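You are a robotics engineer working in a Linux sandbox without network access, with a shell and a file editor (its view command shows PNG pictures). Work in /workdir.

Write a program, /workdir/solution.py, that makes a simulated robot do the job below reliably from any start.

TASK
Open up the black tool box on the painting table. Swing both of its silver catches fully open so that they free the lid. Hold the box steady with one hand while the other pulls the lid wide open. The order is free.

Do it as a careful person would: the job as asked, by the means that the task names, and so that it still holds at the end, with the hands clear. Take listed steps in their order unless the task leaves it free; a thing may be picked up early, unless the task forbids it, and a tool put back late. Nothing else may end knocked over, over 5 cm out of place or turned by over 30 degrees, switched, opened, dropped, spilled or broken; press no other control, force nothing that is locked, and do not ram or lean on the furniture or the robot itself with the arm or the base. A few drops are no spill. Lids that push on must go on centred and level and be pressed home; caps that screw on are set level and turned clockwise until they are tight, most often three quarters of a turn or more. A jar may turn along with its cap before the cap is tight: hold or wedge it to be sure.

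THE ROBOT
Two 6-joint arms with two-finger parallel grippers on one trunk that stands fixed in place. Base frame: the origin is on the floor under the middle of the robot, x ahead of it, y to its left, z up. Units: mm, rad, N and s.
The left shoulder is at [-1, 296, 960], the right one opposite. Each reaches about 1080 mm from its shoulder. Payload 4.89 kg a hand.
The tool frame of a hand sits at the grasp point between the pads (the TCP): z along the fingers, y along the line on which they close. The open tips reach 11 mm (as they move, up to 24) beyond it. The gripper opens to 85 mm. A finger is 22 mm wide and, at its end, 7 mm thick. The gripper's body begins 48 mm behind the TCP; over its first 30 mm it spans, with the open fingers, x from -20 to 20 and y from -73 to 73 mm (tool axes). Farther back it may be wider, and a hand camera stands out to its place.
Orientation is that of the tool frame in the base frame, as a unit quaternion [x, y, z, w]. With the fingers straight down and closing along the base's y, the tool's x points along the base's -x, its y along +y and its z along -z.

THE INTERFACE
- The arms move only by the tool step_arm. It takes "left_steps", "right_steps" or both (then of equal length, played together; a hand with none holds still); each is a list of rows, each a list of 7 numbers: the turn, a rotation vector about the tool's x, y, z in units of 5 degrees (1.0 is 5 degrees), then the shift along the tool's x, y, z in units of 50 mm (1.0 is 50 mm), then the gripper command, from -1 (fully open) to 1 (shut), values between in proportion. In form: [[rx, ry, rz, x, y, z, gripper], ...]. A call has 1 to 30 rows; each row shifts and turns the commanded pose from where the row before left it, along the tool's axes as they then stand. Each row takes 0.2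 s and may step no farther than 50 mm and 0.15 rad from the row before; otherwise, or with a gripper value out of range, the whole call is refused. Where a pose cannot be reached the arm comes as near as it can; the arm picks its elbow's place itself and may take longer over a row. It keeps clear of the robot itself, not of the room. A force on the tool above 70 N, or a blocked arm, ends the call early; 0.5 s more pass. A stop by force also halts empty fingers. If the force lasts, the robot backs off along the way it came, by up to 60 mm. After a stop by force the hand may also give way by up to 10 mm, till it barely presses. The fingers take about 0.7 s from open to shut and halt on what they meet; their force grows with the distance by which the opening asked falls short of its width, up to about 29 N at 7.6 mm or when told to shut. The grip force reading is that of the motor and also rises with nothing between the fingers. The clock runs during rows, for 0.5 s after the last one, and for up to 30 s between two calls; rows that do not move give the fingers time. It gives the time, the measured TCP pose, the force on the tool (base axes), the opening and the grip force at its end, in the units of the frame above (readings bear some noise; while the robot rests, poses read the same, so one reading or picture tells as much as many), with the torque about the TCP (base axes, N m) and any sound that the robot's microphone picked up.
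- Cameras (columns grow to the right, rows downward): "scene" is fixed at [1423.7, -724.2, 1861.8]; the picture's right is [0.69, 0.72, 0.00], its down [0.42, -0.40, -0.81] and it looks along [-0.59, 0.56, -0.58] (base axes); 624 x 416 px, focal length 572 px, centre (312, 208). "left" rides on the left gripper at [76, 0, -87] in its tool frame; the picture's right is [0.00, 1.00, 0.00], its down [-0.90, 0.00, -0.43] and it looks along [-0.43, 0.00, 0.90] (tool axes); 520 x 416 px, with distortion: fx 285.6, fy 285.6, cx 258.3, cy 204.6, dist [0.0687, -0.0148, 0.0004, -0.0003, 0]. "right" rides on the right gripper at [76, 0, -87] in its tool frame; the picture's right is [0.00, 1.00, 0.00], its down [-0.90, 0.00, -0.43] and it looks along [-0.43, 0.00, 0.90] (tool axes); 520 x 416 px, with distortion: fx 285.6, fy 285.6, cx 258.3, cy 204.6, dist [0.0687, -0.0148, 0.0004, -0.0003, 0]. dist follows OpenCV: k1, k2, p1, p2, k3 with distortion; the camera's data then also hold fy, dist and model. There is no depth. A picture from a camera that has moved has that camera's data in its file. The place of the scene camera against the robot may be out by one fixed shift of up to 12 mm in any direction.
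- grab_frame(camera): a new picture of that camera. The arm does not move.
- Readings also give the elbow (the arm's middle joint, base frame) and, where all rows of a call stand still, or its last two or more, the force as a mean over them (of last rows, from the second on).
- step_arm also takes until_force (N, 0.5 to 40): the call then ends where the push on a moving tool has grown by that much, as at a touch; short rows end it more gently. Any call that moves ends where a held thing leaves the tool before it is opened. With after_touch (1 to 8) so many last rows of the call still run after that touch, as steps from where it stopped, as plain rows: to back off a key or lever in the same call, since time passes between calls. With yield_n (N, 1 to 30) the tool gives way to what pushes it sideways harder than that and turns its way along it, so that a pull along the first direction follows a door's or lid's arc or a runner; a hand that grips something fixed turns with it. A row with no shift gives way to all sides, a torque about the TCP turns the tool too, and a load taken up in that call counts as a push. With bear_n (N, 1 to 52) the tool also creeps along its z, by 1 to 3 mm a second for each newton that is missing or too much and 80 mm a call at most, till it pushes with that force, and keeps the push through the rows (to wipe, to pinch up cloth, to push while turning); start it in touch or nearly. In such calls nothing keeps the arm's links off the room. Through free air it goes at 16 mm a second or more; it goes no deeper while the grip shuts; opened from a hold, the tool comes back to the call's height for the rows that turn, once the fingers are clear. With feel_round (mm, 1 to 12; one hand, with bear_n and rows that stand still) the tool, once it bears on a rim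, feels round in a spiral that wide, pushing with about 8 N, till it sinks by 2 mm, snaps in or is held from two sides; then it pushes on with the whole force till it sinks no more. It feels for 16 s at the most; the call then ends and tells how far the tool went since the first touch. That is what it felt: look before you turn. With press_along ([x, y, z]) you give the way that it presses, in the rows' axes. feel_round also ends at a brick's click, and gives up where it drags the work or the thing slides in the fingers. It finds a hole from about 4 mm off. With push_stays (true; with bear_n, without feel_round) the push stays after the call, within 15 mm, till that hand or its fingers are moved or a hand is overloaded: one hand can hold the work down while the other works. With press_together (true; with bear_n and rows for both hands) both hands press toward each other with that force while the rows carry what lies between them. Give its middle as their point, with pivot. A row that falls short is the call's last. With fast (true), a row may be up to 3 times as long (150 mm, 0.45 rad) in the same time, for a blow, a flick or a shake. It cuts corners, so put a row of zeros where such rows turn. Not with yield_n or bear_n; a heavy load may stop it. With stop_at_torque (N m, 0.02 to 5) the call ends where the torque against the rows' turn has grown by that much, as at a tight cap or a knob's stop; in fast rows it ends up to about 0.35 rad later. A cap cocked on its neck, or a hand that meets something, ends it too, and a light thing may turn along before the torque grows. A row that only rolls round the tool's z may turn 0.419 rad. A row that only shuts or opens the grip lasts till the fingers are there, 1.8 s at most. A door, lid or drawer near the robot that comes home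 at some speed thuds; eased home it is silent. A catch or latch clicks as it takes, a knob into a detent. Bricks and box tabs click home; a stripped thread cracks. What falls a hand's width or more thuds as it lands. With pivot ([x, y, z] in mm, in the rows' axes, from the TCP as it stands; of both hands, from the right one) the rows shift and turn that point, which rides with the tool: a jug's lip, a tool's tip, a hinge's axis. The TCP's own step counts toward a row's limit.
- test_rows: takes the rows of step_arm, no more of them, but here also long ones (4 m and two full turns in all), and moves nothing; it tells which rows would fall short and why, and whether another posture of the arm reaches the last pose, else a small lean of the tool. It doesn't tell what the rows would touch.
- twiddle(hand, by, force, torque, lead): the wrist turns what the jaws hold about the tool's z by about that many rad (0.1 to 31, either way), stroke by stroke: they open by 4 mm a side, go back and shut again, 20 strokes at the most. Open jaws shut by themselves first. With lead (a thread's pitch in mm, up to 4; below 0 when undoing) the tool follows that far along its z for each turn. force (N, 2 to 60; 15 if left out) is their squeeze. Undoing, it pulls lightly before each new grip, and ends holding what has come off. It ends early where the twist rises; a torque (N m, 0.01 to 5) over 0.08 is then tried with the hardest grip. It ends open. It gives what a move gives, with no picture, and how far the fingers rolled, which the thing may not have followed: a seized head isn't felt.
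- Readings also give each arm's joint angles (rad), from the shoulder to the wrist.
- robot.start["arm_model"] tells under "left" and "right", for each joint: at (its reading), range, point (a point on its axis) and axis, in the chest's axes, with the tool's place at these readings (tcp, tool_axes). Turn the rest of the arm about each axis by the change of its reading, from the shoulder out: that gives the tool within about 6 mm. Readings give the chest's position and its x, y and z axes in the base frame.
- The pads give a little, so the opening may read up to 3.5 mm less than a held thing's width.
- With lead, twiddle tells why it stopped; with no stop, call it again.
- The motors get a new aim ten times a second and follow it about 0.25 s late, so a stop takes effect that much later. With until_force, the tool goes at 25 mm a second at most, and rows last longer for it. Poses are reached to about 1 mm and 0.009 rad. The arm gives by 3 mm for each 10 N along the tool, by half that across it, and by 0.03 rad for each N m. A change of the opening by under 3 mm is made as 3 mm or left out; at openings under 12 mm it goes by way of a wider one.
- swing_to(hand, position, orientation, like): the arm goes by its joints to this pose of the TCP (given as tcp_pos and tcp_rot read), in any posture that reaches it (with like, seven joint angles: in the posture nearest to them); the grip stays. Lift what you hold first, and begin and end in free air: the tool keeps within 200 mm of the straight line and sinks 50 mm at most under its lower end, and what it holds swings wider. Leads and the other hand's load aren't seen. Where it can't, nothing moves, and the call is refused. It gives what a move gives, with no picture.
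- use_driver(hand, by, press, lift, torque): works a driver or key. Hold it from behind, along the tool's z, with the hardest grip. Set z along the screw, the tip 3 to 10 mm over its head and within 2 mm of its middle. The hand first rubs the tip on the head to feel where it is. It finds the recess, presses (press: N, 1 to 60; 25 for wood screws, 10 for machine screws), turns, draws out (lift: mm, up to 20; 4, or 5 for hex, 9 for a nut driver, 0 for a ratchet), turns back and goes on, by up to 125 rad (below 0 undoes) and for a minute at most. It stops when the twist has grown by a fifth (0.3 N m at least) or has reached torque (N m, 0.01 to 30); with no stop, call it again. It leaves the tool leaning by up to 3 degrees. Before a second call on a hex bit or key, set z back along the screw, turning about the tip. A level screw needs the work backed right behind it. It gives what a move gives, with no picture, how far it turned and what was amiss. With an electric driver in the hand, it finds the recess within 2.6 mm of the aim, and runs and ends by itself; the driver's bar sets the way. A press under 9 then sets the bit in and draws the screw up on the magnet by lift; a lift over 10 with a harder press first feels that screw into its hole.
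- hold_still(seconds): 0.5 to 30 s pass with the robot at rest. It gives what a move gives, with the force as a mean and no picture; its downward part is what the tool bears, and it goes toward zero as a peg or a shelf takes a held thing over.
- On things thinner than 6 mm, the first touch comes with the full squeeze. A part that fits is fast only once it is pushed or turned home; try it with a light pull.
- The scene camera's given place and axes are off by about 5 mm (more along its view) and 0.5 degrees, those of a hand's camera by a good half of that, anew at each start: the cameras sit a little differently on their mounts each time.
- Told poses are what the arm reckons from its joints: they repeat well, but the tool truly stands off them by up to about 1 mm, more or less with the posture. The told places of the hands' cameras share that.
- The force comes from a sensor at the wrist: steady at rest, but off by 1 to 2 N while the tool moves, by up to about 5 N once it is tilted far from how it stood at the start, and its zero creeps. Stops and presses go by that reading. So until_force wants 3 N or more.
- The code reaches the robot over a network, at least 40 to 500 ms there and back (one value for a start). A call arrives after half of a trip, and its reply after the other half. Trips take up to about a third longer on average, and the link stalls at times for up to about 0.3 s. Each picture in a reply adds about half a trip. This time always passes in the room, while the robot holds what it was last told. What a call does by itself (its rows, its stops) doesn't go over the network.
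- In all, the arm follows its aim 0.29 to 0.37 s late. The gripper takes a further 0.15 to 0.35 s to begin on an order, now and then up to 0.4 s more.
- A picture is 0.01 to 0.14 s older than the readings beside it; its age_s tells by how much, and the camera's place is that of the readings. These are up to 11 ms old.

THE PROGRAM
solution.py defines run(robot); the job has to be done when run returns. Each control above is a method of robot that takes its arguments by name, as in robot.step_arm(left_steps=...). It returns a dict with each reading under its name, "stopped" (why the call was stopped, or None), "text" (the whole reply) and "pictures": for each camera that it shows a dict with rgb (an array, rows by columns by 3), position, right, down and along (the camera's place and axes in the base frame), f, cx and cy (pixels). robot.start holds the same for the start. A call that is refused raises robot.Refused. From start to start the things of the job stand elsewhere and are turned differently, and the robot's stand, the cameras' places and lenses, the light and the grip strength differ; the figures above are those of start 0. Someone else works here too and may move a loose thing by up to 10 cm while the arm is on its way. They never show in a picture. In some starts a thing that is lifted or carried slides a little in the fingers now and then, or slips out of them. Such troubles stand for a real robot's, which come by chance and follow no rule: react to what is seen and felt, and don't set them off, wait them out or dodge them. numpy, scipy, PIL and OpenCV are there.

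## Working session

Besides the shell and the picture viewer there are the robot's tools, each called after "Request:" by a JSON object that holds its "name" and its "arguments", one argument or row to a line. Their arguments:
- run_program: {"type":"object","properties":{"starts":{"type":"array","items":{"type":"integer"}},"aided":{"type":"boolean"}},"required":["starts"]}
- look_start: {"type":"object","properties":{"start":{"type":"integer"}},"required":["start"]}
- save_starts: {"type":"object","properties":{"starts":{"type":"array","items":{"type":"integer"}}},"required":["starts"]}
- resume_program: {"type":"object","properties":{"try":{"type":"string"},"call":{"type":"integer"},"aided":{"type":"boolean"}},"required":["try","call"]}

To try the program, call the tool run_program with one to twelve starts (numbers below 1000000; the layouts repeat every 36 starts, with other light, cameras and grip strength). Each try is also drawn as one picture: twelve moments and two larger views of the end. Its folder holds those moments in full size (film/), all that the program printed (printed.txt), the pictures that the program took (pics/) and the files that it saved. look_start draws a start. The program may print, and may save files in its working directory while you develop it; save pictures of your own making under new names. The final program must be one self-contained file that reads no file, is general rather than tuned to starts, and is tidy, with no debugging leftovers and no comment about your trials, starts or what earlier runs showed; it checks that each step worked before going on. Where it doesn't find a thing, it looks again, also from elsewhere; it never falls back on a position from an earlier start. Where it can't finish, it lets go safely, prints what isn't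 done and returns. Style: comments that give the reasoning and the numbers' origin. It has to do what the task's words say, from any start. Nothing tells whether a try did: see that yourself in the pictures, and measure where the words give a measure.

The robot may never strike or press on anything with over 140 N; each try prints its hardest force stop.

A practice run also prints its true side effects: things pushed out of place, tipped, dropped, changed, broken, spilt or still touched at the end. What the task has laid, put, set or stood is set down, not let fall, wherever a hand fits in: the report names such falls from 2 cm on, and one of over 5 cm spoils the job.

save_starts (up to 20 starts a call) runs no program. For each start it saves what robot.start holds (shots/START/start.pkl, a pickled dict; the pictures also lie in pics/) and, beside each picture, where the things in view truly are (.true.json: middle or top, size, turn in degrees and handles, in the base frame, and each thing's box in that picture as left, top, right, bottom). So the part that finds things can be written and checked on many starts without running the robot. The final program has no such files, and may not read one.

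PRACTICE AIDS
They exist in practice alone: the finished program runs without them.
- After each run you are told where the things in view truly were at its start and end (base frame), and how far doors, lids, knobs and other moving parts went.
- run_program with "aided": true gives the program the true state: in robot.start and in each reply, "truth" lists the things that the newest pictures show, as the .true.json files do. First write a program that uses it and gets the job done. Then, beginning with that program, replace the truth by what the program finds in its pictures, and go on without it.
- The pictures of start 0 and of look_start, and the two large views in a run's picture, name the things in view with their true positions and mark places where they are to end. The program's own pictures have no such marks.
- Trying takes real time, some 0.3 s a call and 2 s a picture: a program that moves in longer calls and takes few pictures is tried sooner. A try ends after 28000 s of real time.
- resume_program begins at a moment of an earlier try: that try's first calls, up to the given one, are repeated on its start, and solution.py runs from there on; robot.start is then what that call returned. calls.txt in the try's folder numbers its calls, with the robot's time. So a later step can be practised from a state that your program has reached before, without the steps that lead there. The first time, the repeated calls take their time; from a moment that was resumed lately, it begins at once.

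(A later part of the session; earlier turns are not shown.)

Request:
{"name": "run_program", "arguments": {
  "starts": [156,166,169,178,172,179,165,168,173,146,153,171],
  "aided": true
}}

```text
start 156: the program ran to its end; ended at 314 s after 119 calls; force stops 0; side effects: none; picture: runs/028_start156/film.png
truly, at the start (base frame, mm): left tool box catch middle [833.0, 110.0, 1046.0], turned to 0.0 degrees (shut 0.0, open 70.0); right tool box catch middle [826.0, 368.0, 1046.0], turned to 0.0 degrees (shut 0.0, open 70.0); tool box middle [717.0, 236.0, 961.0], turned 92.0 degrees; tool box lid middle [720.0, 236.0, 1086.0], turned to -0.0 degrees (shut 0.0, open 105.0)
truly, at the end (base frame, mm): left tool box catch middle [862.0, 110.0, 1014.0], turned to 70.0 degrees (shut 0.0, open 70.0); right tool box catch middle [857.0, 368.0, 1014.0], turned to 70.0 degrees (shut 0.0, open 70.0); tool box middle [716.0, 236.0, 962.0], turned 91.0 degrees; tool box lid middle [541.0, 233.0, 1139.0], turned to 105.0 degrees (shut 0.0, open 105.0)
truly, parts that move: left tool box catch turns from 0 (shut) to 70 (open) degrees: 0 at the start, 0 to 70 on the way, 70 at the end; right tool box catch turns from 0 (shut) to 70 (open) degrees: 0 at the start, 0 to 70 on the way, 70 at the end; tool box lid turns from 0 (shut) to 105 (open) degrees: -0 at the start, -0 to 105 on the way, 105 at the end; hot-air gun switch turns from 0 (shut) to 50 (open) degrees: -0 at the start, -0 to -0 on the way, -0 at the end
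> survey 51.4  [715.6 234.8 -88.4] 119/125/0 101/102/0 35/35/0 111/136/0 105/131/0 116/138/0 117/133/0 
*** fault moved
> follow 66.5 False [-86.7 -53.   -8. ] 16/203/60 167/186/0 164/184/0 151/194/0 29/131/1 167/186/0 
Setback: the box isn't where it was
> survey 121.1  [715.6 234.5 -88.4] 116/126/0 64/65/0 37/37/0 95/124/0 92/119/0 86/107/0 78/91/0 
> follow 132.7 True [ 0.1  0.3 -0.1] 152/183/0 
> follow 138.4 True [-0.2  0.   0.1] 117/125/0 
r press -1.0 F[-1 1 43] w0; l tab -0.9 F[0 6 27] w0; l snap 4.5 F[0 10 22] w0; l freed -0.6 F[0 11 7] w0; l stop -3.1 F[2 -1 16] w0
> follow 191.8 True [0.1 0.2 0.1] 135/167/0 
> follow 197.5 True [ 0.2  0.1 -0. ] 97/116/0 
r press -0.9 F[3 2 42] w0; l tab -1.6 F[1 2 26] w0; l snap 8.3 F[2 10 24] w0; l freed 3.3 F[2 12 10] w0; l stop -0.1 F[-1 1 15] w0
lid 6.8 right [-0.8 -0.1 -0.6] holder [-230.   35.] [ 1.   0.  -0.3] [0.3 0.  1. ] 17
> follow 253.8 True [-0.4  0.4 -0.2] 151/162/0 
r engaged F[1 0 1] w22; l brace 0.1 F[-2 3 -1] w0; r ajar F[4 1 -7] w22; l ajar F[-6 3 -1] w0; l rim -0.7 F[-3 5 19] w0
r leg F[-2 4 -6] w22; l 104 F[-3 5 18] w0
r leg F[-5 6 -5] w22; l 104 F[-1 2 19] w0
> see_lid 313.3  [-0.  0. -0.] 114/227/44 224/279/0 105.0
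The catches and the lid are open.

start 166: the program ran to its end; ended at 332 s after 122 calls; force stops 0; side effects: none; picture: runs/028_start166/film.png
truly, at the start (base frame, mm): left tool box catch middle [837.0, 431.0, 1046.0], turned to 0.0 degrees (shut 0.0, open 70.0); right tool box catch middle [604.0, 321.0, 1046.0], turned to 0.0 degrees (shut 0.0, open 70.0); tool box middle [768.0, 274.0, 961.0], turned -155.0 degrees; tool box lid middle [767.0, 277.0, 1086.0], turned to -0.0 degrees (shut 0.0, open 105.0)
truly, at the end (base frame, mm): left tool box catch middle [824.0, 459.0, 1014.0], turned to 70.0 degrees (shut 0.0, open 70.0); right tool box catch middle [592.0, 348.0, 1014.0], turned to 70.0 degrees (shut 0.0, open 70.0); tool box middle [770.0, 274.0, 962.0], turned -154.0 degrees; tool box lid middle [846.0, 117.0, 1139.0], turned to 105.0 degrees (shut 0.0, open 105.0)
truly, parts that move: left tool box catch turns from 0 (shut) to 70 (open) degrees: 0 at the start, 0 to 70 on the way, 70 at the end; right tool box catch turns from 0 (shut) to 70 (open) degrees: 0 at the start, 0 to 70 on the way, 70 at the end; tool box lid turns from 0 (shut) to 105 (open) degrees: -0 at the start, -0 to 105 on the way, 105 at the end; hot-air gun switch turns from 0 (shut) to 50 (open) degrees: -0 at the start, -0 to -0 on the way, -0 at the end
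> survey 52.4  [766.6 273.5  25.5] 162/163/0 84/100/0 0/0/0 91/98/0 93/100/0 70/85/0 82/101/0 
> follow 62.9 True [ 0.   0.3 -0.1] 224/242/0 
> follow 68.7 True [ 0.1  0.  -0. ] 181/189/0 
r press -1.0 F[3 -1 42] w0; l tab -0.6 F[-2 2 26] w0; l snap 3.0 F[-4 5 25] w0; l freed 8.5 F[-1 9 10] w0; l stop -3.2 F[0 1 15] w0
> follow 120.6 True [-0.1 -0.5  0.1] 165/187/0 
> follow 126.4 True [ 0.   0.2 -0. ] 118/126/0 
r press -1.5 F[6 0 41] w0; l tab -1.9 F[0 1 26] w0; l snap 4.9 F[-2 6 26] w0; l freed 4.7 F[-1 10 9] w0; l stop -4.2 F[0 1 17] w0
*** fault moved_lid
lid 6.5 left (20, (12, -8, 15), 0) holder [-230.   72.] [ 1.   0.  -0.3] [ 0. -1.  0.] 14
> follow 187.9 False [ 0.  0. -0.] 108/196/27 5/79/5 4/65/8 3/63/10 0/87/3 1/108/2 
Setback: the box isn't where it was
> survey 249.7  [767.1 273.7  25.5] 162/163/0 75/92/0 0/0/0 119/126/0 113/120/0 82/115/0 74/106/0 
lid 6.5 left (30, (12, 0, 15), 0) holder [-230.   72.] [ 1.   0.  -0.3] [ 0. -1.  0.] 14
> follow 268.6 True [ 0.2 -0.3 -0.1] 183/197/0 
l engaged F[2 1 -4] w83; r brace 3.0 F[-2 -1 2] w0; l ajar F[3 0 -8] w83; r ajar F[-3 -1 3] w0; r rim 4.0 F[2 -1 20] w0
l leg F[9 4 5] w13; r 104 F[1 -3 20] w0
l leg F[10 -1 4] w11; r 104 F[0 -3 19] w0
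> see_lid 332.1  [ 0. -0.  0.] 134/258/27 291/378/0 105.0
The catches and the lid are open.

start 169: the program ran to its end; ended at 371 s after 139 calls; force stops 0; side effects: none; picture: runs/028_start169/film.png
truly, at the start (base frame, mm): left tool box catch middle [629.0, 249.0, 1046.0], turned to 0.0 degrees (shut 0.0, open 70.0); right tool box catch middle [883.0, 205.0, 1046.0], turned to 0.0 degrees (shut 0.0, open 70.0); tool box middle [775.0, 338.0, 961.0], turned -10.0 degrees; tool box lid middle [775.0, 335.0, 1086.0], turned to -0.0 degrees (shut 0.0, open 105.0)
truly, at the end (base frame, mm): left tool box catch middle [633.0, 173.0, 1014.0], turned to 70.0 degrees (shut 0.0, open 70.0); right tool box catch middle [890.0, 161.0, 1014.0], turned to 70.0 degrees (shut 0.0, open 70.0); tool box middle [768.0, 311.0, 962.0], turned -3.0 degrees; tool box lid middle [777.0, 485.0, 1139.0], turned to 105.0 degrees (shut 0.0, open 105.0)
truly, parts that move: left tool box catch turns from 0 (shut) to 70 (open) degrees: 0 at the start, 0 to 70 on the way, 70 at the end; right tool box catch turns from 0 (shut) to 70 (open) degrees: 0 at the start, 0 to 70 on the way, 70 at the end; tool box lid turns from 0 (shut) to 105 (open) degrees: -0 at the start, -0 to 105 on the way, 105 at the end; hot-air gun switch turns from 0 (shut) to 50 (open) degrees: -0 at the start, -0 to -0 on the way, -0 at the end
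> survey 55.1  [774.4 338.5 170.4] 154/155/0 63/69/0 0/0/0 88/91/0 87/87/0 126/138/0 138/149/0 
> follow 64.8 True [-0.1  0.1 -0. ] 178/185/0 
> follow 71.5 True [ 0.2 -0.1  0. ] 135/138/0 
l press -1.3 F[-4 -3 41] w0; r tab -1.2 F[-3 -2 27] w0; r snap 12.3 F[-1 10 23] w0; r freed 2.2 F[4 11 10] w0; r stop 3.1 F[-2 -2 16] w0
> follow 124.7 True [-0.2  0.2 -0. ] 192/213/0 
> follow 131.2 True [ 0.3  0.1 -0. ] 147/151/0 
l press -0.9 F[5 -3 42] w0; r tab -3.0 F[-1 1 25] w0; r snap 7.7 F[3 9 22] w0; r freed -1.7 F[3 10 9] w0; r stop -4.3 F[-1 0 16] w0
lid 6.7 left [-0.5  0.  -0.9] holder [195. 100.] [ 0.  -1.  -0.3] [-1. -0.  0.] 12
> follow 189.7 True [0.3 0.  0. ] 171/177/0 
l engaged F[1 0 0] w22; r brace -0.2 F[1 1 -1] w0; l ajar F[1 -2 -7] w22; r ajar F[1 3 -1] w0; r rim 5.3 F[0 -1 19] w0
*** fault slip40
l leg F[1 -1 0] w0; r 104 F[-1 -2 21] w0
Setback: the lid stuck or slipped
> see_lid 232.4  [ 0.  0. -0.] 140/257/0 52/358/100 0.0
> survey 294.2  [767.7 309.5 177.6] 158/159/0 66/66/0 0/0/0 91/92/0 97/97/0 127/137/0 128/138/0 
lid 7.2 left [-0.2  0.  -1. ] holder [195. 100.] [-0.2 -0.9 -0.3] [-1.   0.2  0. ] 12
> follow 311.6 True [ 0.3  0.  -0. ] 196/202/0 
l engaged F[0 0 0] w22; r brace -1.9 F[1 1 -2] w0; l ajar F[2 0 -4] w22; r ajar F[0 2 -1] w0; r rim 4.8 F[-1 -1 20] w0
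l leg F[3 0 0] w22; r 104 F[-2 -2 20] w0
l leg F[2 -5 0] w22; r 104 F[-1 -1 20] w0
> see_lid 370.4  [-0.  0.  0.] 137/224/30 344/395/0 105.0
The catches and the lid are open.

start 178: the program ran to its end; ended at 267 s after 102 calls; force stops 0; side effects: none; picture: runs/028_start178/film.png
truly, at the start (base frame, mm): left tool box catch middle [654.0, 64.0, 1046.0], turned to 0.0 degrees (shut 0.0, open 70.0); right tool box catch middle [905.0, 122.0, 1046.0], turned to 0.0 degrees (shut 0.0, open 70.0); tool box middle [754.0, 203.0, 961.0], turned 13.0 degrees; tool box lid middle [755.0, 200.0, 1086.0], turned to -0.0 degrees (shut 0.0, open 105.0)
truly, at the end (base frame, mm): left tool box catch middle [664.0, 33.0, 1014.0], turned to 70.0 degrees (shut 0.0, open 70.0); right tool box catch middle [914.0, 96.0, 1014.0], turned to 70.0 degrees (shut 0.0, open 70.0); tool box middle [754.0, 203.0, 962.0], turned 14.0 degrees; tool box lid middle [711.0, 373.0, 1139.0], turned to 105.0 degrees (shut 0.0, open 105.0)
truly, parts that move: left tool box catch turns from 0 (shut) to 70 (open) degrees: 0 at the start, 0 to 70 on the way, 70 at the end; right tool box catch turns from 0 (shut) to 70 (open) degrees: 0 at the start, 0 to 70 on the way, 70 at the end; tool box lid turns from 0 (shut) to 105 (open) degrees: -0 at the start, -0 to 105 on the way, 105 at the end
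> survey 54.5  [ 752.2  202.7 -166.8] 163/163/0 81/102/0 27/28/0 71/75/0 72/77/0 81/86/0 68/71/0 
> follow 66.7 True [-0.7  0.3 -0.1] 187/198/0 
> follow 73.2 True [-0.1  0.2 -0. ] 169/178/0 
l press -1.6 F[-3 1 42] w0; r tab -4.3 F[-6 -1 26] w0; r snap 11.7 F[-2 10 21] w0; r freed -9.0 F[1 11 8] w0; r stop 3.6 F[-2 0 16] w0
> follow 131.2 True [ 0.2 -0.4  0. ] 188/216/0 
> follow 137.6 True [-0.1  0.2  0.1] 146/166/0 
l press -1.4 F[2 -5 43] w0; r tab -2.4 F[0 1 26] w0; r snap 7.8 F[4 8 22] w0; r freed -2.0 F[2 10 8] w0; r stop -5.9 F[-2 -1 16] w0
lid 7.4 left [ 0.3  0.  -1. ] holder [230.  72.] [-1.   0.  -0.3] [-0.  1.  0.] 14
> follow 198.0 True [-0.2 -0.2 -0.1] 202/220/0 
l engaged F[0 -2 2] w22; r brace 3.6 F[0 0 0] w0; l ajar F[-2 3 -5] w22; r ajar F[5 0 -1] w0; r rim 4.7 F[-2 -1 21] w0
l leg F[-3 2 -2] w22; r 104 F[-2 0 21] w0
*** fault slip85
l leg F[-1 2 0] w0; r 104 F[-3 -5 20] w0
Setback: the lid stuck or slipped
> see_lid 246.0  [0. 0. 0.] 92/215/22 318/381/0 105.0
The catches and the lid are open.

start 172: the program ran to its end; ended at 258 s after 96 calls; force stops 0; side effects: none; picture: runs/028_start172/film.png
truly, at the start (base frame, mm): left tool box catch middle [703.0, -51.0, 1046.0], turned to 0.0 degrees (shut 0.0, open 70.0); right tool box catch middle [727.0, -307.0, 1046.0], turned to 0.0 degrees (shut 0.0, open 70.0); tool box middle [827.0, -168.0, 961.0], turned -85.0 degrees; tool box lid middle [824.0, -168.0, 1086.0], turned to -0.0 degrees (shut 0.0, open 105.0)
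truly, at the end (base frame, mm): left tool box catch middle [682.0, -53.0, 1014.0], turned to 70.0 degrees (shut 0.0, open 70.0); right tool box catch middle [706.0, -309.0, 1014.0], turned to 70.0 degrees (shut 0.0, open 70.0); tool box middle [837.0, -168.0, 962.0], turned -85.0 degrees; tool box lid middle [1011.0, -152.0, 1139.0], turned to 105.0 degrees (shut 0.0, open 105.0)
truly, parts that move: left tool box catch turns from 0 (shut) to 70 (open) degrees: 0 at the start, 0 to 70 on the way, 70 at the end; right tool box catch turns from 0 (shut) to 70 (open) degrees: 0 at the start, 0 to 70 on the way, 70 at the end; tool box lid turns from 0 (shut) to 105 (open) degrees: -0 at the start, -0 to 105 on the way, 105 at the end
> survey 55.0  [ 827.1 -167.9   95.5] 158/167/0 37/38/0 81/81/0 104/116/0 108/118/0 120/142/0 130/147/0 
> follow 72.1 True [-0.5  0.2 -0.2] 137/160/0 
> follow 78.6 True [ 0. -0.  0.] 82/95/0 
r press -0.9 F[1 -4 42] w0; l tab -3.3 F[-2 -2 27] w0; l snap 10.9 F[1 9 23] w0; l freed -4.5 F[1 8 8] w0; l stop 4.0 F[-4 -1 15] w0
> follow 130.8 True [-0.1  0.   0. ] 160/182/0 
> follow 137.3 True [ 0.1  0.  -0. ] 125/145/0 
r press -1.1 F[1 -4 43] w0; l tab -1.7 F[0 1 27] w0; l snap 4.3 F[0 6 24] w0; l freed 6.7 F[1 12 10] w0; l stop -4.7 F[2 1 15] w0
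lid 7.5 right (5, (4, -8, 15), 180) holder [195. 100.] [-0.2 -0.9 -0.3] [ 1.  -0.2 -0. ] 12
> follow 199.0 True [-0.2 -0.1 -0.1] 226/251/0 
*** fault lipmiss
r engaged F[-1 1 0] w84; l brace 3.0 F[0 -1 3] w0; r ajar F[-3 5 -3] w84; l ajar F[0 -1 4] w0; l rim 4.8 F[-2 -4 20] w0
r leg F[-2 2 2] w13; l 104 F[-2 -4 20] w0
r leg F[-2 -2 11] w11; l 104 F[-2 -4 19] w0
> see_lid 256.9  [ 0.  0. -0.] 151/273/28 332/418/0 105.0
The catches and the lid are open.

start 179: the program ran to its end; ended at 433 s after 157 calls; force stops 0; side effects: none; picture: runs/028_start179/film.png
truly, at the start (base frame, mm): left tool box catch middle [757.0, 362.0, 1046.0], turned to 0.0 degrees (shut 0.0, open 70.0); right tool box catch middle [576.0, 178.0, 1046.0], turned to 0.0 degrees (shut 0.0, open 70.0); tool box middle [747.0, 191.0, 961.0], turned -134.0 degrees; tool box lid middle [745.0, 193.0, 1086.0], turned to -0.0 degrees (shut 0.0, open 105.0)
truly, at the end (base frame, mm): left tool box catch middle [731.0, 386.0, 1014.0], turned to 70.0 degrees (shut 0.0, open 70.0); right tool box catch middle [553.0, 199.0, 1014.0], turned to 70.0 degrees (shut 0.0, open 70.0); tool box middle [746.0, 194.0, 962.0], turned -134.0 degrees; tool box lid middle [873.0, 73.0, 1139.0], turned to 105.0 degrees (shut 0.0, open 105.0)
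truly, parts that move: left tool box catch turns from 0 (shut) to 70 (open) degrees: 0 at the start, 0 to 70 on the way, 70 at the end; right tool box catch turns from 0 (shut) to 70 (open) degrees: 0 at the start, 0 to 70 on the way, 70 at the end; tool box lid turns from 0 (shut) to 105 (open) degrees: -0 at the start, -0 to 105 on the way, 105 at the end
> survey 56.6  [747.6 191.8  45.7] 69/76/0 95/101/0 27/28/0 97/126/0 104/135/0 103/103/0 111/111/0 
> follow 70.6 True [-0.5 -0.2 -0. ] 125/168/0 
> follow 77.9 True [ 0.3  0.1 -0. ] 81/109/0 
r press -0.8 F[2 0 42] w0; l tab -0.5 F[-4 4 27] w0; l snap 1.2 F[-4 5 26] w0; l freed 8.7 F[-3 8 9] w0; l stop -3.4 F[0 1 17] w0
> follow 135.2 True [-0.1  0.   0. ] 90/108/0 
> follow 142.4 True [-0.  -0.1 -0. ] 60/76/0 
r press -0.8 F[3 -1 41] w0; l tab -0.5 F[-3 3 25] w0; l snap 3.0 F[-4 6 26] w0; l freed 8.2 F[-5 11 11] w0; l stop -2.9 F[-3 2 16] w0
lid 7.8 left (5, (4, -8, 15), 0) holder [-230.   72.] [ 1.   0.  -0.3] [ 0. -1.  0.] 14
> follow 205.5 True [-0.4 -0.3 -0. ] 122/141/0 
l engaged F[-3 0 1] w84; r brace 3.0 F[-1 0 2] w0; l ajar F[-4 0 -3] w84; r ajar F[-1 1 2] w0; r rim 4.3 F[4 1 21] w0
*** fault lipback
l leg F[-2 3 9] w12; r 104 F[4 1 18] w0
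Setback: the lid stuck or slipped
> see_lid 254.8  [-0.  0.  0.] 73/97/0 88/356/96 0.0
> survey 318.8  [731.1 248.1  58.9] 65/65/0 105/111/0 22/22/0 124/129/0 126/129/0 114/125/0 111/115/0 
> follow 324.2 True [0.8 0.5 0. ] 87/87/0 
> follow 349.5 True [-1.6  2.8  0.1] 157/171/0 
lid 7.8 left (5, (4, -8, 15), 0) holder [-230.   72.] [ 1.   0.  -0.3] [ 0. -1.  0.] 14
> follow 370.1 True [-0.  -0.8 -0.1] 120/143/0 
l engaged F[-4 1 0] w84; r brace 1.9 F[1 1 2] w0; l ajar F[-4 0 -2] w84; r ajar F[-2 3 2] w0; r rim 4.1 F[4 0 19] w0
l leg F[1 3 8] w13; r 104 F[4 0 19] w0
l leg F[3 -1 8] w11; r 104 F[4 1 19] w0
> see_lid 431.9  [ 0. -0. -0.] 42/169/39 288/308/0 105.0
The catches and the lid are open.

start 165: the program ran to its end; ended at 328 s after 118 calls; force stops 0; side effects: none; picture: runs/028_start165/film.png
truly, at the start (base frame, mm): left tool box catch middle [601.0, 141.0, 1046.0], turned to 0.0 degrees (shut 0.0, open 70.0); right tool box catch middle [753.0, -68.0, 1046.0], turned to 0.0 degrees (shut 0.0, open 70.0); tool box middle [768.0, 103.0, 961.0], turned -54.0 degrees; tool box lid middle [765.0, 101.0, 1086.0], turned to -0.0 degrees (shut 0.0, open 105.0)
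truly, at the end (base frame, mm): left tool box catch middle [581.0, 126.0, 1014.0], turned to 70.0 degrees (shut 0.0, open 70.0); right tool box catch middle [731.0, -83.0, 1014.0], turned to 70.0 degrees (shut 0.0, open 70.0); tool box middle [772.0, 106.0, 962.0], turned -54.0 degrees; tool box lid middle [914.0, 208.0, 1139.0], turned to 105.0 degrees (shut 0.0, open 105.0)
truly, parts that move: left tool box catch turns from 0 (shut) to 70 (open) degrees: 0 at the start, 0 to 70 on the way, 70 at the end; right tool box catch turns from 0 (shut) to 70 (open) degrees: 0 at the start, 0 to 70 on the way, 70 at the end; tool box lid turns from 0 (shut) to 105 (open) degrees: -0 at the start, -0 to 105 on the way, 105 at the end
> survey 56.8  [767.4 101.1 126.1] 157/157/0 48/57/0 28/28/0 78/81/0 80/83/0 155/159/0 150/158/0 
> follow 68.3 True [-0.2 -0.2 -0. ] 144/166/0 
> follow 74.7 True [-0.1  0.1  0. ] 120/138/0 
*** fault tab_out
l press -1.0 F[-4 -1 43] w0; r tab -1.8 F[-1 2 26] w0; r snap 9.5 F[1 12 20] w0; r freed -10.0 F[1 8 4] w0; r stop 6.0 F[0 0 16] w0
> follow 128.8 False [  1.1 -16.7  -0.2] 177/208/0 181/206/0 180/206/0 84/184/5 180/205/0 182/208/0 
Setback: the box isn't where it was
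> survey 186.7  [767.3 101.4 126.2] 146/147/0 53/66/0 63/65/0 104/119/0 94/115/0 149/154/0 149/151/0 
> follow 199.4 True [-0.2 -0.2  0. ] 188/225/0 
> follow 205.8 True [-0.2  0.1 -0. ] 147/168/0 
l press -0.7 F[2 2 40] w0; r tab -2.1 F[1 2 26] w0; r snap 6.6 F[0 9 24] w0; r freed -0.2 F[-1 11 8] w0; r stop -5.4 F[0 1 15] w0
lid 7.2 right (0, (4, -8, 15), 180) holder [195. 100.] [-0.2 -0.9 -0.4] [-0.1 -0.4  0.9] 12
> follow 269.7 True [0.4 0.1 0. ] 196/200/0 
r engaged F[0 2 1] w83; l brace 3.0 F[1 6 -3] w0; r ajar F[1 4 -1] w84; l ajar F[0 4 -3] w0; l rim -1.1 F[-2 0 20] w0
r leg F[-1 4 6] w13; l 104 F[-2 0 19] w0
r leg F[-2 1 9] w11; l 104 F[-2 0 20] w0
> see_lid 326.9  [ 0. -0. -0.] 160/268/31 329/419/0 105.0
The catches and the lid are open.

start 168: the program ran to its end; ended at 346 s after 124 calls; force stops 0; side effects: none; picture: runs/028_start168/film.png
truly, at the start (base frame, mm): left tool box catch middle [677.0, -37.0, 1046.0], turned to 0.0 degrees (shut 0.0, open 70.0); right tool box catch middle [866.0, -212.0, 1046.0], turned to 0.0 degrees (shut 0.0, open 70.0); tool box middle [848.0, -42.0, 961.0], turned -43.0 degrees; tool box lid middle [846.0, -45.0, 1086.0], turned to -0.0 degrees (shut 0.0, open 105.0)
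truly, at the end (base frame, mm): left tool box catch middle [657.0, -60.0, 1014.0], turned to 70.0 degrees (shut 0.0, open 70.0); right tool box catch middle [845.0, -236.0, 1014.0], turned to 70.0 degrees (shut 0.0, open 70.0); tool box middle [849.0, -44.0, 962.0], turned -43.0 degrees; tool box lid middle [969.0, 84.0, 1139.0], turned to 105.0 degrees (shut 0.0, open 105.0)
truly, parts that move: left tool box catch turns from 0 (shut) to 70 (open) degrees: 0 at the start, 0 to 70 on the way, 70 at the end; right tool box catch turns from 0 (shut) to 70 (open) degrees: 0 at the start, 0 to 70 on the way, 70 at the end; tool box lid turns from 0 (shut) to 105 (open) degrees: -0 at the start, -0 to 105 on the way, 105 at the end
> survey 53.1  [847.9 -42.4 137.1] 151/153/0 30/30/0 53/53/0 92/93/0 93/94/0 122/134/0 133/145/0 
> follow 64.7 True [ 0.3 -0.   0. ] 175/186/0 
> follow 71.5 True [ 0.  0. -0.] 147/156/0 
*** fault tab_in
  ! 75.2 ["stopped in row 11 (right hand): the force on the tool changed by as much as was asked; the commanded pose now lies on the row's line, as far along as "]
Setback: the right hand met something on its way to the catch
> survey 140.6  [848.  -42.1 137.1] 152/153/0 45/45/0 50/50/0 79/116/0 79/116/0 140/147/0 143/147/0 
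> follow 152.2 True [ 0.3  0.1 -0. ] 176/187/0 
> follow 159.1 True [0.  0.1 0.1] 144/154/0 
l press -3.4 F[-2 1 43] w0; l press -3.2 F[-1 1 43] w0; r tab -2.5 F[-5 1 26] w0; r snap 8.0 F[-1 9 23] w0; r freed 0.4 F[0 10 9] w0; r stop -6.0 F[-1 1 15] w0
> follow 214.7 True [-0.3  0.2  0. ] 201/230/0 
> follow 221.6 True [ 0.4 -0.1  0. ] 142/158/0 
l press -0.7 F[-2 3 42] w0; r tab -0.7 F[1 1 26] w0; r snap 4.8 F[1 6 27] w0; r freed 8.1 F[1 10 10] w0; r stop -3.2 F[-1 -1 17] w0
lid 7.4 right (-10, (4, -8, 15), 0) holder [230.  72.] [-1.   0.  -0.3] [-0.  1.  0.] 14
> follow 284.2 True [-0.6 -0.1  0. ] 211/243/0 
r engaged F[-2 3 2] w83; l brace 1.8 F[0 1 -1] w0; r ajar F[-3 2 -1] w84; l ajar F[1 2 -1] w0; l rim 3.9 F[-3 0 19] w0
r leg F[-4 3 6] w13; l 104 F[-3 -1 21] w0
r leg F[-6 1 7] w11; l 104 F[-2 0 21] w0
> see_lid 344.6  [ 0.  0. -0.] 137/239/27 345/379/0 105.0
The catches and the lid are open.

start 173: the program ran to its end; ended at 292 s after 107 calls; force stops 0; side effects: none; picture: runs/028_start173/film.png
truly, at the start (base frame, mm): left tool box catch middle [716.0, 81.0, 1046.0], turned to 0.0 degrees (shut 0.0, open 70.0); right tool box catch middle [670.0, -173.0, 1046.0], turned to 0.0 degrees (shut 0.0, open 70.0); tool box middle [804.0, -66.0, 961.0], turned -100.0 degrees; tool box lid middle [801.0, -66.0, 1086.0], turned to -0.0 degrees (shut 0.0, open 105.0)
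truly, at the end (base frame, mm): left tool box catch middle [693.0, 86.0, 1014.0], turned to 70.0 degrees (shut 0.0, open 70.0); right tool box catch middle [644.0, -167.0, 1014.0], turned to 70.0 degrees (shut 0.0, open 70.0); tool box middle [810.0, -68.0, 962.0], turned -101.0 degrees; tool box lid middle [981.0, -101.0, 1139.0], turned to 105.0 degrees (shut 0.0, open 105.0)
truly, parts that move: left tool box catch turns from 0 (shut) to 70 (open) degrees: 0 at the start, 0 to 70 on the way, 70 at the end; right tool box catch turns from 0 (shut) to 70 (open) degrees: 0 at the start, 0 to 70 on the way, 70 at the end; tool box lid turns from 0 (shut) to 105 (open) degrees: -0 at the start, -0 to 105 on the way, 105 at the end
*** fault blind
> survey 96.6  [804.  -66.9  79.8] 143/146/0 121/139/0 127/140/0 119/134/0 124/137/0 126/141/0 130/138/0 
> follow 107.3 True [0.4 0.5 0. ] 103/121/0 
> follow 113.6 True [-0.  -0.1  0.1] 61/78/0 
r press -0.6 F[1 -3 42] w0; l tab -3.0 F[-1 0 25] w0; l snap 7.9 F[2 8 24] w0; l freed -2.1 F[1 10 9] w0; l stop -4.2 F[-1 -5 16] w0
> follow 166.2 True [-0.2 -0.1 -0.1] 94/131/0 
> follow 172.5 True [-0.1  0.3  0.1] 75/97/0 
r press -0.6 F[1 -1 42] w0; l tab -0.3 F[1 4 26] w0; l snap 0.9 F[1 5 26] w0; l freed 8.0 F[1 10 10] w0; l stop -2.5 F[1 1 15] w0
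lid 7.3 right (10, (12, 0, 15), 180) holder [195. 100.] [ 0.  -0.9 -0.4] [ 1.  0. -0.] 12
> follow 234.0 True [ 0.5 -0.7 -0.2] 169/200/0 
r engaged F[-1 4 1] w84; l brace 3.0 F[0 -1 1] w0; r ajar F[-1 6 -1] w84; l ajar F[-1 -2 0] w0; l rim 4.8 F[-1 -5 20] w0
r leg F[0 2 6] w16; l 104 F[-1 -6 20] w0
r leg F[-4 4 9] w11; l 104 F[-1 -6 20] w0
> see_lid 291.7  [ 0.  0. -0.] 134/209/31 234/295/0 105.0
The catches and the lid are open.

start 146: the program ran to its end; ended at 435 s after 158 calls; force stops 0; side effects: none; picture: runs/028_start146/film.png
truly, at the start (base frame, mm): left tool box catch middle [966.0, -40.0, 1046.0], turned to 0.0 degrees (shut 0.0, open 70.0); right tool box catch middle [792.0, 150.0, 1046.0], turned to 0.0 degrees (shut 0.0, open 70.0); tool box middle [796.0, -21.0, 961.0], turned 132.0 degrees; tool box lid middle [798.0, -19.0, 1086.0], turned to -0.0 degrees (shut 0.0, open 105.0)
truly, at the end (base frame, mm): left tool box catch middle [984.0, -24.0, 1014.0], turned to 70.0 degrees (shut 0.0, open 70.0); right tool box catch middle [812.0, 168.0, 1014.0], turned to 70.0 degrees (shut 0.0, open 70.0); tool box middle [791.0, -24.0, 962.0], turned 132.0 degrees; tool box lid middle [662.0, -141.0, 1139.0], turned to 105.0 degrees (shut 0.0, open 105.0)
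truly, parts that move: left tool box catch turns from 0 (shut) to 70 (open) degrees: 0 at the start, 0 to 70 on the way, 70 at the end; right tool box catch turns from 0 (shut) to 70 (open) degrees: 0 at the start, 0 to 70 on the way, 70 at the end; tool box lid turns from 0 (shut) to 105 (open) degrees: -0 at the start, -0 to 105 on the way, 105 at the end
> survey 55.6  [793.2 -20.2 -47.5] 138/142/0 32/32/0 39/39/0 86/86/0 89/89/0 137/151/0 143/152/0 
> follow 69.7 True [-0.4  0.4  0.1] 192/218/0 
> follow 77.4 True [ 0.3  0.2 -0. ] 158/165/0 
r press -0.8 F[2 1 43] w0; l tab -2.7 F[1 -1 26] w0; l snap 7.3 F[1 6 26] w0; l freed -12.7 F[0 0 0] w0; l stop -6.0 F[-1 -1 16] w0
> follow 134.4 True [ 0.1  0.1 -0. ] 201/210/0 
*** fault slideslip
> follow 158.8 False [46.   0.9 -0.2] 251/256/0 258/265/0 259/268/0 245/270/0 260/268/0 260/267/0 
> survey 212.3  [784.4 -15.3 -47.6] 149/154/0 56/56/0 52/52/0 79/109/0 72/107/0 135/146/0 132/138/0 
> follow 219.6 True [-0.   0.   0.1] 190/201/0 
> follow 240.4 True [ 1.9 -2.3  0. ] 245/247/0 
> follow 257.9 True [0.3 0.3 0.1] 162/168/0 
> follow 265.5 True [0.5 0.1 0. ] 113/113/0 
r press -3.6 F[2 -3 42] w0; l tab -2.7 F[4 1 27] w0; l snap 7.0 F[5 8 24] w0; l freed -6.2 F[1 0 -2] w0; l stop -6.1 F[0 -3 15] w0
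> follow 322.3 True [-0.5 -0.2 -0. ] 213/220/0 
> follow 345.1 True [-1.9 -1.9 -0. ] 244/247/0 
lid 6.4 right [ 0.8  0.  -0.6] holder [-230.   72.] [ 1.   0.  -0.3] [0.3 0.  1. ] 14
> follow 366.9 True [ 0.5  0.3 -0.1] 194/205/0 
r engaged F[1 1 -1] w22; l brace 2.9 F[1 -1 -1] w0; r ajar F[3 1 -6] w22; l ajar F[-3 0 -1] w0; l rim -0.4 F[3 0 19] w0
r leg F[4 2 -4] w22; l 104 F[4 1 21] w0
r leg F[5 -1 -3] w22; l 104 F[3 1 21] w0
> see_lid 433.4  [ 0.  0. -0.] 177/240/35 321/370/0 105.0
The catches and the lid are open.

start 153: the program ran to its end; ended at 348 s after 112 calls; force stops 0; side effects: none; picture: runs/028_start153/film.png
truly, at the start (base frame, mm): left tool box catch middle [684.0, 279.0, 1046.0], turned to 0.0 degrees (shut 0.0, open 70.0); right tool box catch middle [861.0, 93.0, 1046.0], turned to 0.0 degrees (shut 0.0, open 70.0); tool box middle [854.0, 264.0, 961.0], turned -46.0 degrees; tool box lid middle [852.0, 262.0, 1086.0], turned to -0.0 degrees (shut 0.0, open 105.0)
truly, at the end (base frame, mm): left tool box catch middle [666.0, 261.0, 1014.0], turned to 70.0 degrees (shut 0.0, open 70.0); right tool box catch middle [845.0, 76.0, 1014.0], turned to 70.0 degrees (shut 0.0, open 70.0); tool box middle [858.0, 269.0, 962.0], turned -46.0 degrees; tool box lid middle [984.0, 390.0, 1139.0], turned to 105.0 degrees (shut 0.0, open 105.0)
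truly, parts that move: left tool box catch turns from 0 (shut) to 70 (open) degrees: 0 at the start, 0 to 70 on the way, 70 at the end; right tool box catch turns from 0 (shut) to 70 (open) degrees: 0 at the start, 0 to 70 on the way, 70 at the end; tool box lid turns from 0 (shut) to 105 (open) degrees: -0 at the start, -0 to 105 on the way, 105 at the end; hot-air gun switch turns from 0 (shut) to 50 (open) degrees: -0 at the start, -0 to -0 on the way, -0 at the end
*** fault tour
> survey 111.9  [854.1 264.1 133.6] 165/170/0 87/94/0 22/23/0 113/124/0 106/120/0 143/156/0 136/145/0 
> follow 124.1 True [-0.3  0.4 -0. ] 150/183/0 
> follow 132.6 True [0.1 0.  0. ] 113/135/0 
l press -1.2 F[-2 -3 42] w0; r tab -2.6 F[-1 -3 26] w0; r snap 9.3 F[1 6 22] w0; r freed -3.1 F[2 8 9] w0; r stop 3.9 F[0 -4 16] w0
> follow 196.4 True [ 0.6 -0.6 -0.1] 154/184/0 
> follow 204.8 True [0.1 0.1 0. ] 129/150/0 
l press -0.7 F[-1 1 42] w0; r tab -3.0 F[0 -1 26] w0; r snap 7.5 F[-1 6 24] w0; r freed -0.5 F[1 10 10] w0; r stop 2.5 F[-1 -4 16] w0
lid 6.7 left (-20, (12, 0, 15), 180) holder [-195.  100.] [ 0.  -1.  -0.3] [-1. -0.  0.] 12
> follow 276.3 True [-0.1 -0.5  0.1] 192/221/0 
l engaged F[2 2 1] w84; r brace 3.0 F[-1 -4 -2] w0; l ajar F[3 0 -3] w84; r ajar F[-1 -5 -2] w0; r rim 4.8 F[-1 -8 20] w0
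l leg F[0 -2 4] w14; r 104 F[-1 -8 20] w0
l leg F[3 1 5] w11; r 104 F[-1 -8 20] w0
> see_lid 345.9  [0. 0. 0.] 138/271/24 317/380/0 105.0
The catches and the lid are open.

start 171: the program ran to its end; ended at 350 s after 126 calls; force stops 0; side effects: none; picture: runs/028_start171/film.png
truly, at the start (base frame, mm): left tool box catch middle [723.0, -25.0, 1046.0], turned to 0.0 degrees (shut 0.0, open 70.0); right tool box catch middle [980.0, -6.0, 1046.0], turned to 0.0 degrees (shut 0.0, open 70.0); tool box middle [843.0, 97.0, 961.0], turned 4.0 degrees; tool box lid middle [843.0, 94.0, 1086.0], turned to -0.0 degrees (shut 0.0, open 105.0)
truly, at the end (base frame, mm): left tool box catch middle [727.0, -54.0, 1014.0], turned to 70.0 degrees (shut 0.0, open 70.0); right tool box catch middle [984.0, -30.0, 1014.0], turned to 70.0 degrees (shut 0.0, open 70.0); tool box middle [842.0, 101.0, 962.0], turned 5.0 degrees; tool box lid middle [825.0, 275.0, 1139.0], turned to 105.0 degrees (shut 0.0, open 105.0)
truly, parts that move: left tool box catch turns from 0 (shut) to 70 (open) degrees: 0 at the start, 0 to 70 on the way, 70 at the end; right tool box catch turns from 0 (shut) to 70 (open) degrees: 0 at the start, 0 to 70 on the way, 70 at the end; tool box lid turns from 0 (shut) to 105 (open) degrees: -0 at the start, -0 to 105 on the way, 105 at the end; hot-air gun switch turns from 0 (shut) to 50 (open) degrees: -0 at the start, -0 to -0 on the way, -0 at the end
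> survey 52.9  [ 842.6   97.5 -175.6] 151/165/0 43/43/0 40/41/0 55/57/0 58/62/0 78/85/0 73/81/0 
> follow 67.6 True [-0.3  1.1  0.1] 166/187/0 
> follow 74.0 True [-0.2 -0.3 -0. ] 103/123/0 
l press -4.1 F[-1 -2 42] w0; r tab -3.6 F[-5 -1 26] w0; r snap 10.5 F[-2 10 20] w0; r freed -10.1 F[1 11 6] w0; r stop 2.7 F[-5 -2 16] w0
> follow 134.1 True [ 0.2 -0.5 -0.1] 140/164/0 
> follow 140.5 True [-0.1  0.1 -0. ] 121/139/0 
l press -1.2 F[1 -1 41] w0; r tab -2.2 F[-1 1 25] w0; r snap 7.6 F[-1 9 23] w0; r freed -1.0 F[0 11 9] w0; r stop -6.5 F[1 1 16] w0
lid 6.3 left [-0.7  0.  -0.7] holder [230.  72.] [-1.   0.  -0.3] [-0.  1.  0.] 14
> follow 204.3 True [ 0.2  0.2 -0. ] 206/245/0 
*** fault handlemiss
  ! 208.4 ["stopped in row 12 (left hand): the force on the tool changed by as much as was asked; the commanded pose now lies on the row's line, as far along as t"]
Setback: the left hand met something on its way to the handle
> survey 270.7  [ 842.7   97.2 -175.6] 146/161/0 53/53/0 40/41/0 94/105/0 87/91/0 119/126/0 109/116/0 
lid 6.3 left [-0.7  0.  -0.7] holder [230.  72.] [-1.   0.  -0.3] [-0.  1.  0.] 14
> follow 286.6 True [-0.   0.1  0. ] 194/233/0 
l engaged F[1 -2 0] w22; r brace 2.1 F[-1 -1 -4] w0; l ajar F[-1 2 -2] w22; r ajar F[1 -1 -4] w0; r rim 5.2 F[-4 -2 19] w0
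l leg F[2  1 -14] w22; r 104 F[-3 0 19] w0
l leg F[5 2 -8] w22; r 104 F[-3 0 20] w0
> see_lid 349.0  [ 0.  0. -0.] 144/256/16 323/378/0 105.0
The catches and the lid are open.
```

```bash
cd /workdir && ls -la . src dev && wc -l src/*.py && cat dev/build.py dev/dev.sh dev/fault.sh
```

```text
.:
total 120
drwxr-xr-x 10 agent agent  4096 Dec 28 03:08 .
drwxr-xr-x 22 root  root   4096 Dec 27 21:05 ..
drwxr-xr-x  2 agent agent  4096 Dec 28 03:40 dev
drwxr-xr-x  2 agent agent  4096 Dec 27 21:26 pics
drwxr-xr-x 70 agent agent  4096 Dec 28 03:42 runs
drwxr-xr-x 38 agent agent  4096 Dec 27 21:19 shots
-rw-r--r--  1 agent agent 75035 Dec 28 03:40 solution.py
drwxr-xr-x  2 agent agent  4096 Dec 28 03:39 src
drwxr-xr-x  2 agent agent  4096 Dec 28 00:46 src_v1
drwxr-xr-x  2 agent agent  4096 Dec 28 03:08 src_v2
drwxr-xr-x  3 agent agent  4096 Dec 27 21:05 start0
-rw-r--r--  1 agent agent   984 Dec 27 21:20 summ.py

dev:
total 108
drwxr-xr-x  2 agent agent 4096 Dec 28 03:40 .
drwxr-xr-x 10 agent agent 4096 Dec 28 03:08 ..
-rw-r--r--  1 agent agent  102 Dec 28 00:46 aided.sh
-rw-r--r--  1 agent agent 3618 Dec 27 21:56 base.py
-rw-r--r--  1 agent agent  166 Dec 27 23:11 build.py
-rw-r--r--  1 agent agent 3031 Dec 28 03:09 calib.py
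-rw-r--r--  1 agent agent 1485 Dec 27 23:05 cam.py
-rw-r--r--  1 agent agent  107 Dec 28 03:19 dev.sh
-rw-r--r--  1 agent agent  888 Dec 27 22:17 e1.py
-rw-r--r--  1 agent agent  115 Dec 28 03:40 fault.sh
-rw-r--r--  1 agent agent 1479 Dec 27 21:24 kin.py
-rw-r--r--  1 agent agent  484 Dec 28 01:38 logs.py
-rw-r--r--  1 agent agent  627 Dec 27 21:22 mont.py
-rw-r--r--  1 agent agent  814 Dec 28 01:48 reach.py
-rw-r--r--  1 agent agent  193 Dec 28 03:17 sub.py
-rw-r--r--  1 agent agent 1113 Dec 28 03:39 t.py
-rw-r--r--  1 agent agent  991 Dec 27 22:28 util.py
-rw-r--r--  1 agent agent 1369 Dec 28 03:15 vis.py
-rw-r--r--  1 agent agent 1062 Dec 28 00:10 why.py
-rw-r--r--  1 agent agent 1305 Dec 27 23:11 x_aided.py
-rw-r--r--  1 agent agent 1504 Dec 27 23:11 x_catch.py
-rw-r--r--  1 agent agent 1237 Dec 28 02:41 x_dbg.py
-rw-r--r--  1 agent agent   48 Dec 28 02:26 x_e1.py
-rw-r--r--  1 agent agent 2268 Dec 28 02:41 x_eyes.py
-rw-r--r--  1 agent agent 2529 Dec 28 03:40 x_fault.py
-rw-r--r--  1 agent agent 2267 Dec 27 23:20 x_lid.py
-rw-r--r--  1 agent agent 1323 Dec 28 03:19 x_log.py

src:
total 96
drwxr-xr-x  2 agent agent  4096 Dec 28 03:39 .
drwxr-xr-x 10 agent agent  4096 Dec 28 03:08 ..
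-rw-r--r--  1 agent agent   381 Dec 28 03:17 0_head.py
-rw-r--r--  1 agent agent 10344 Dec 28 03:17 a_model.py
-rw-r--r--  1 agent agent 10362 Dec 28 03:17 b_moves.py
-rw-r--r--  1 agent agent 10390 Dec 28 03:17 c_plan.py
-rw-r--r--  1 agent agent  4588 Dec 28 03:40 d_arms.py
-rw-r--r--  1 agent agent  7076 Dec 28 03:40 e_eyes.py
-rw-r--r--  1 agent agent 11536 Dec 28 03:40 e_look.py
-rw-r--r--  1 agent agent  1805 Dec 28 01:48 e_views.py
-rw-r--r--  1 agent agent 13464 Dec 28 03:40 f_job.py
   13 src/0_head.py
  238 src/a_model.py
  231 src/b_moves.py
  199 src/c_plan.py
   93 src/d_arms.py
  144 src/e_eyes.py
  202 src/e_look.py
   31 src/e_views.py
  266 src/f_job.py
 1417 total
import sys
parts=sys.argv[1:]
open('/workdir/solution.py','w').write(''.join(open(f'/workdir/{"dev" if p.startswith("x") else "src"}/{p}.py').read() for p in parts))
python3 /workdir/dev/build.py 0_head a_model b_moves c_plan d_arms e_views e_look e_eyes f_job x_dbg x_log
python3 /workdir/dev/build.py 0_head a_model b_moves c_plan d_arms e_views e_look e_eyes f_job x_dbg x_log x_fault
```

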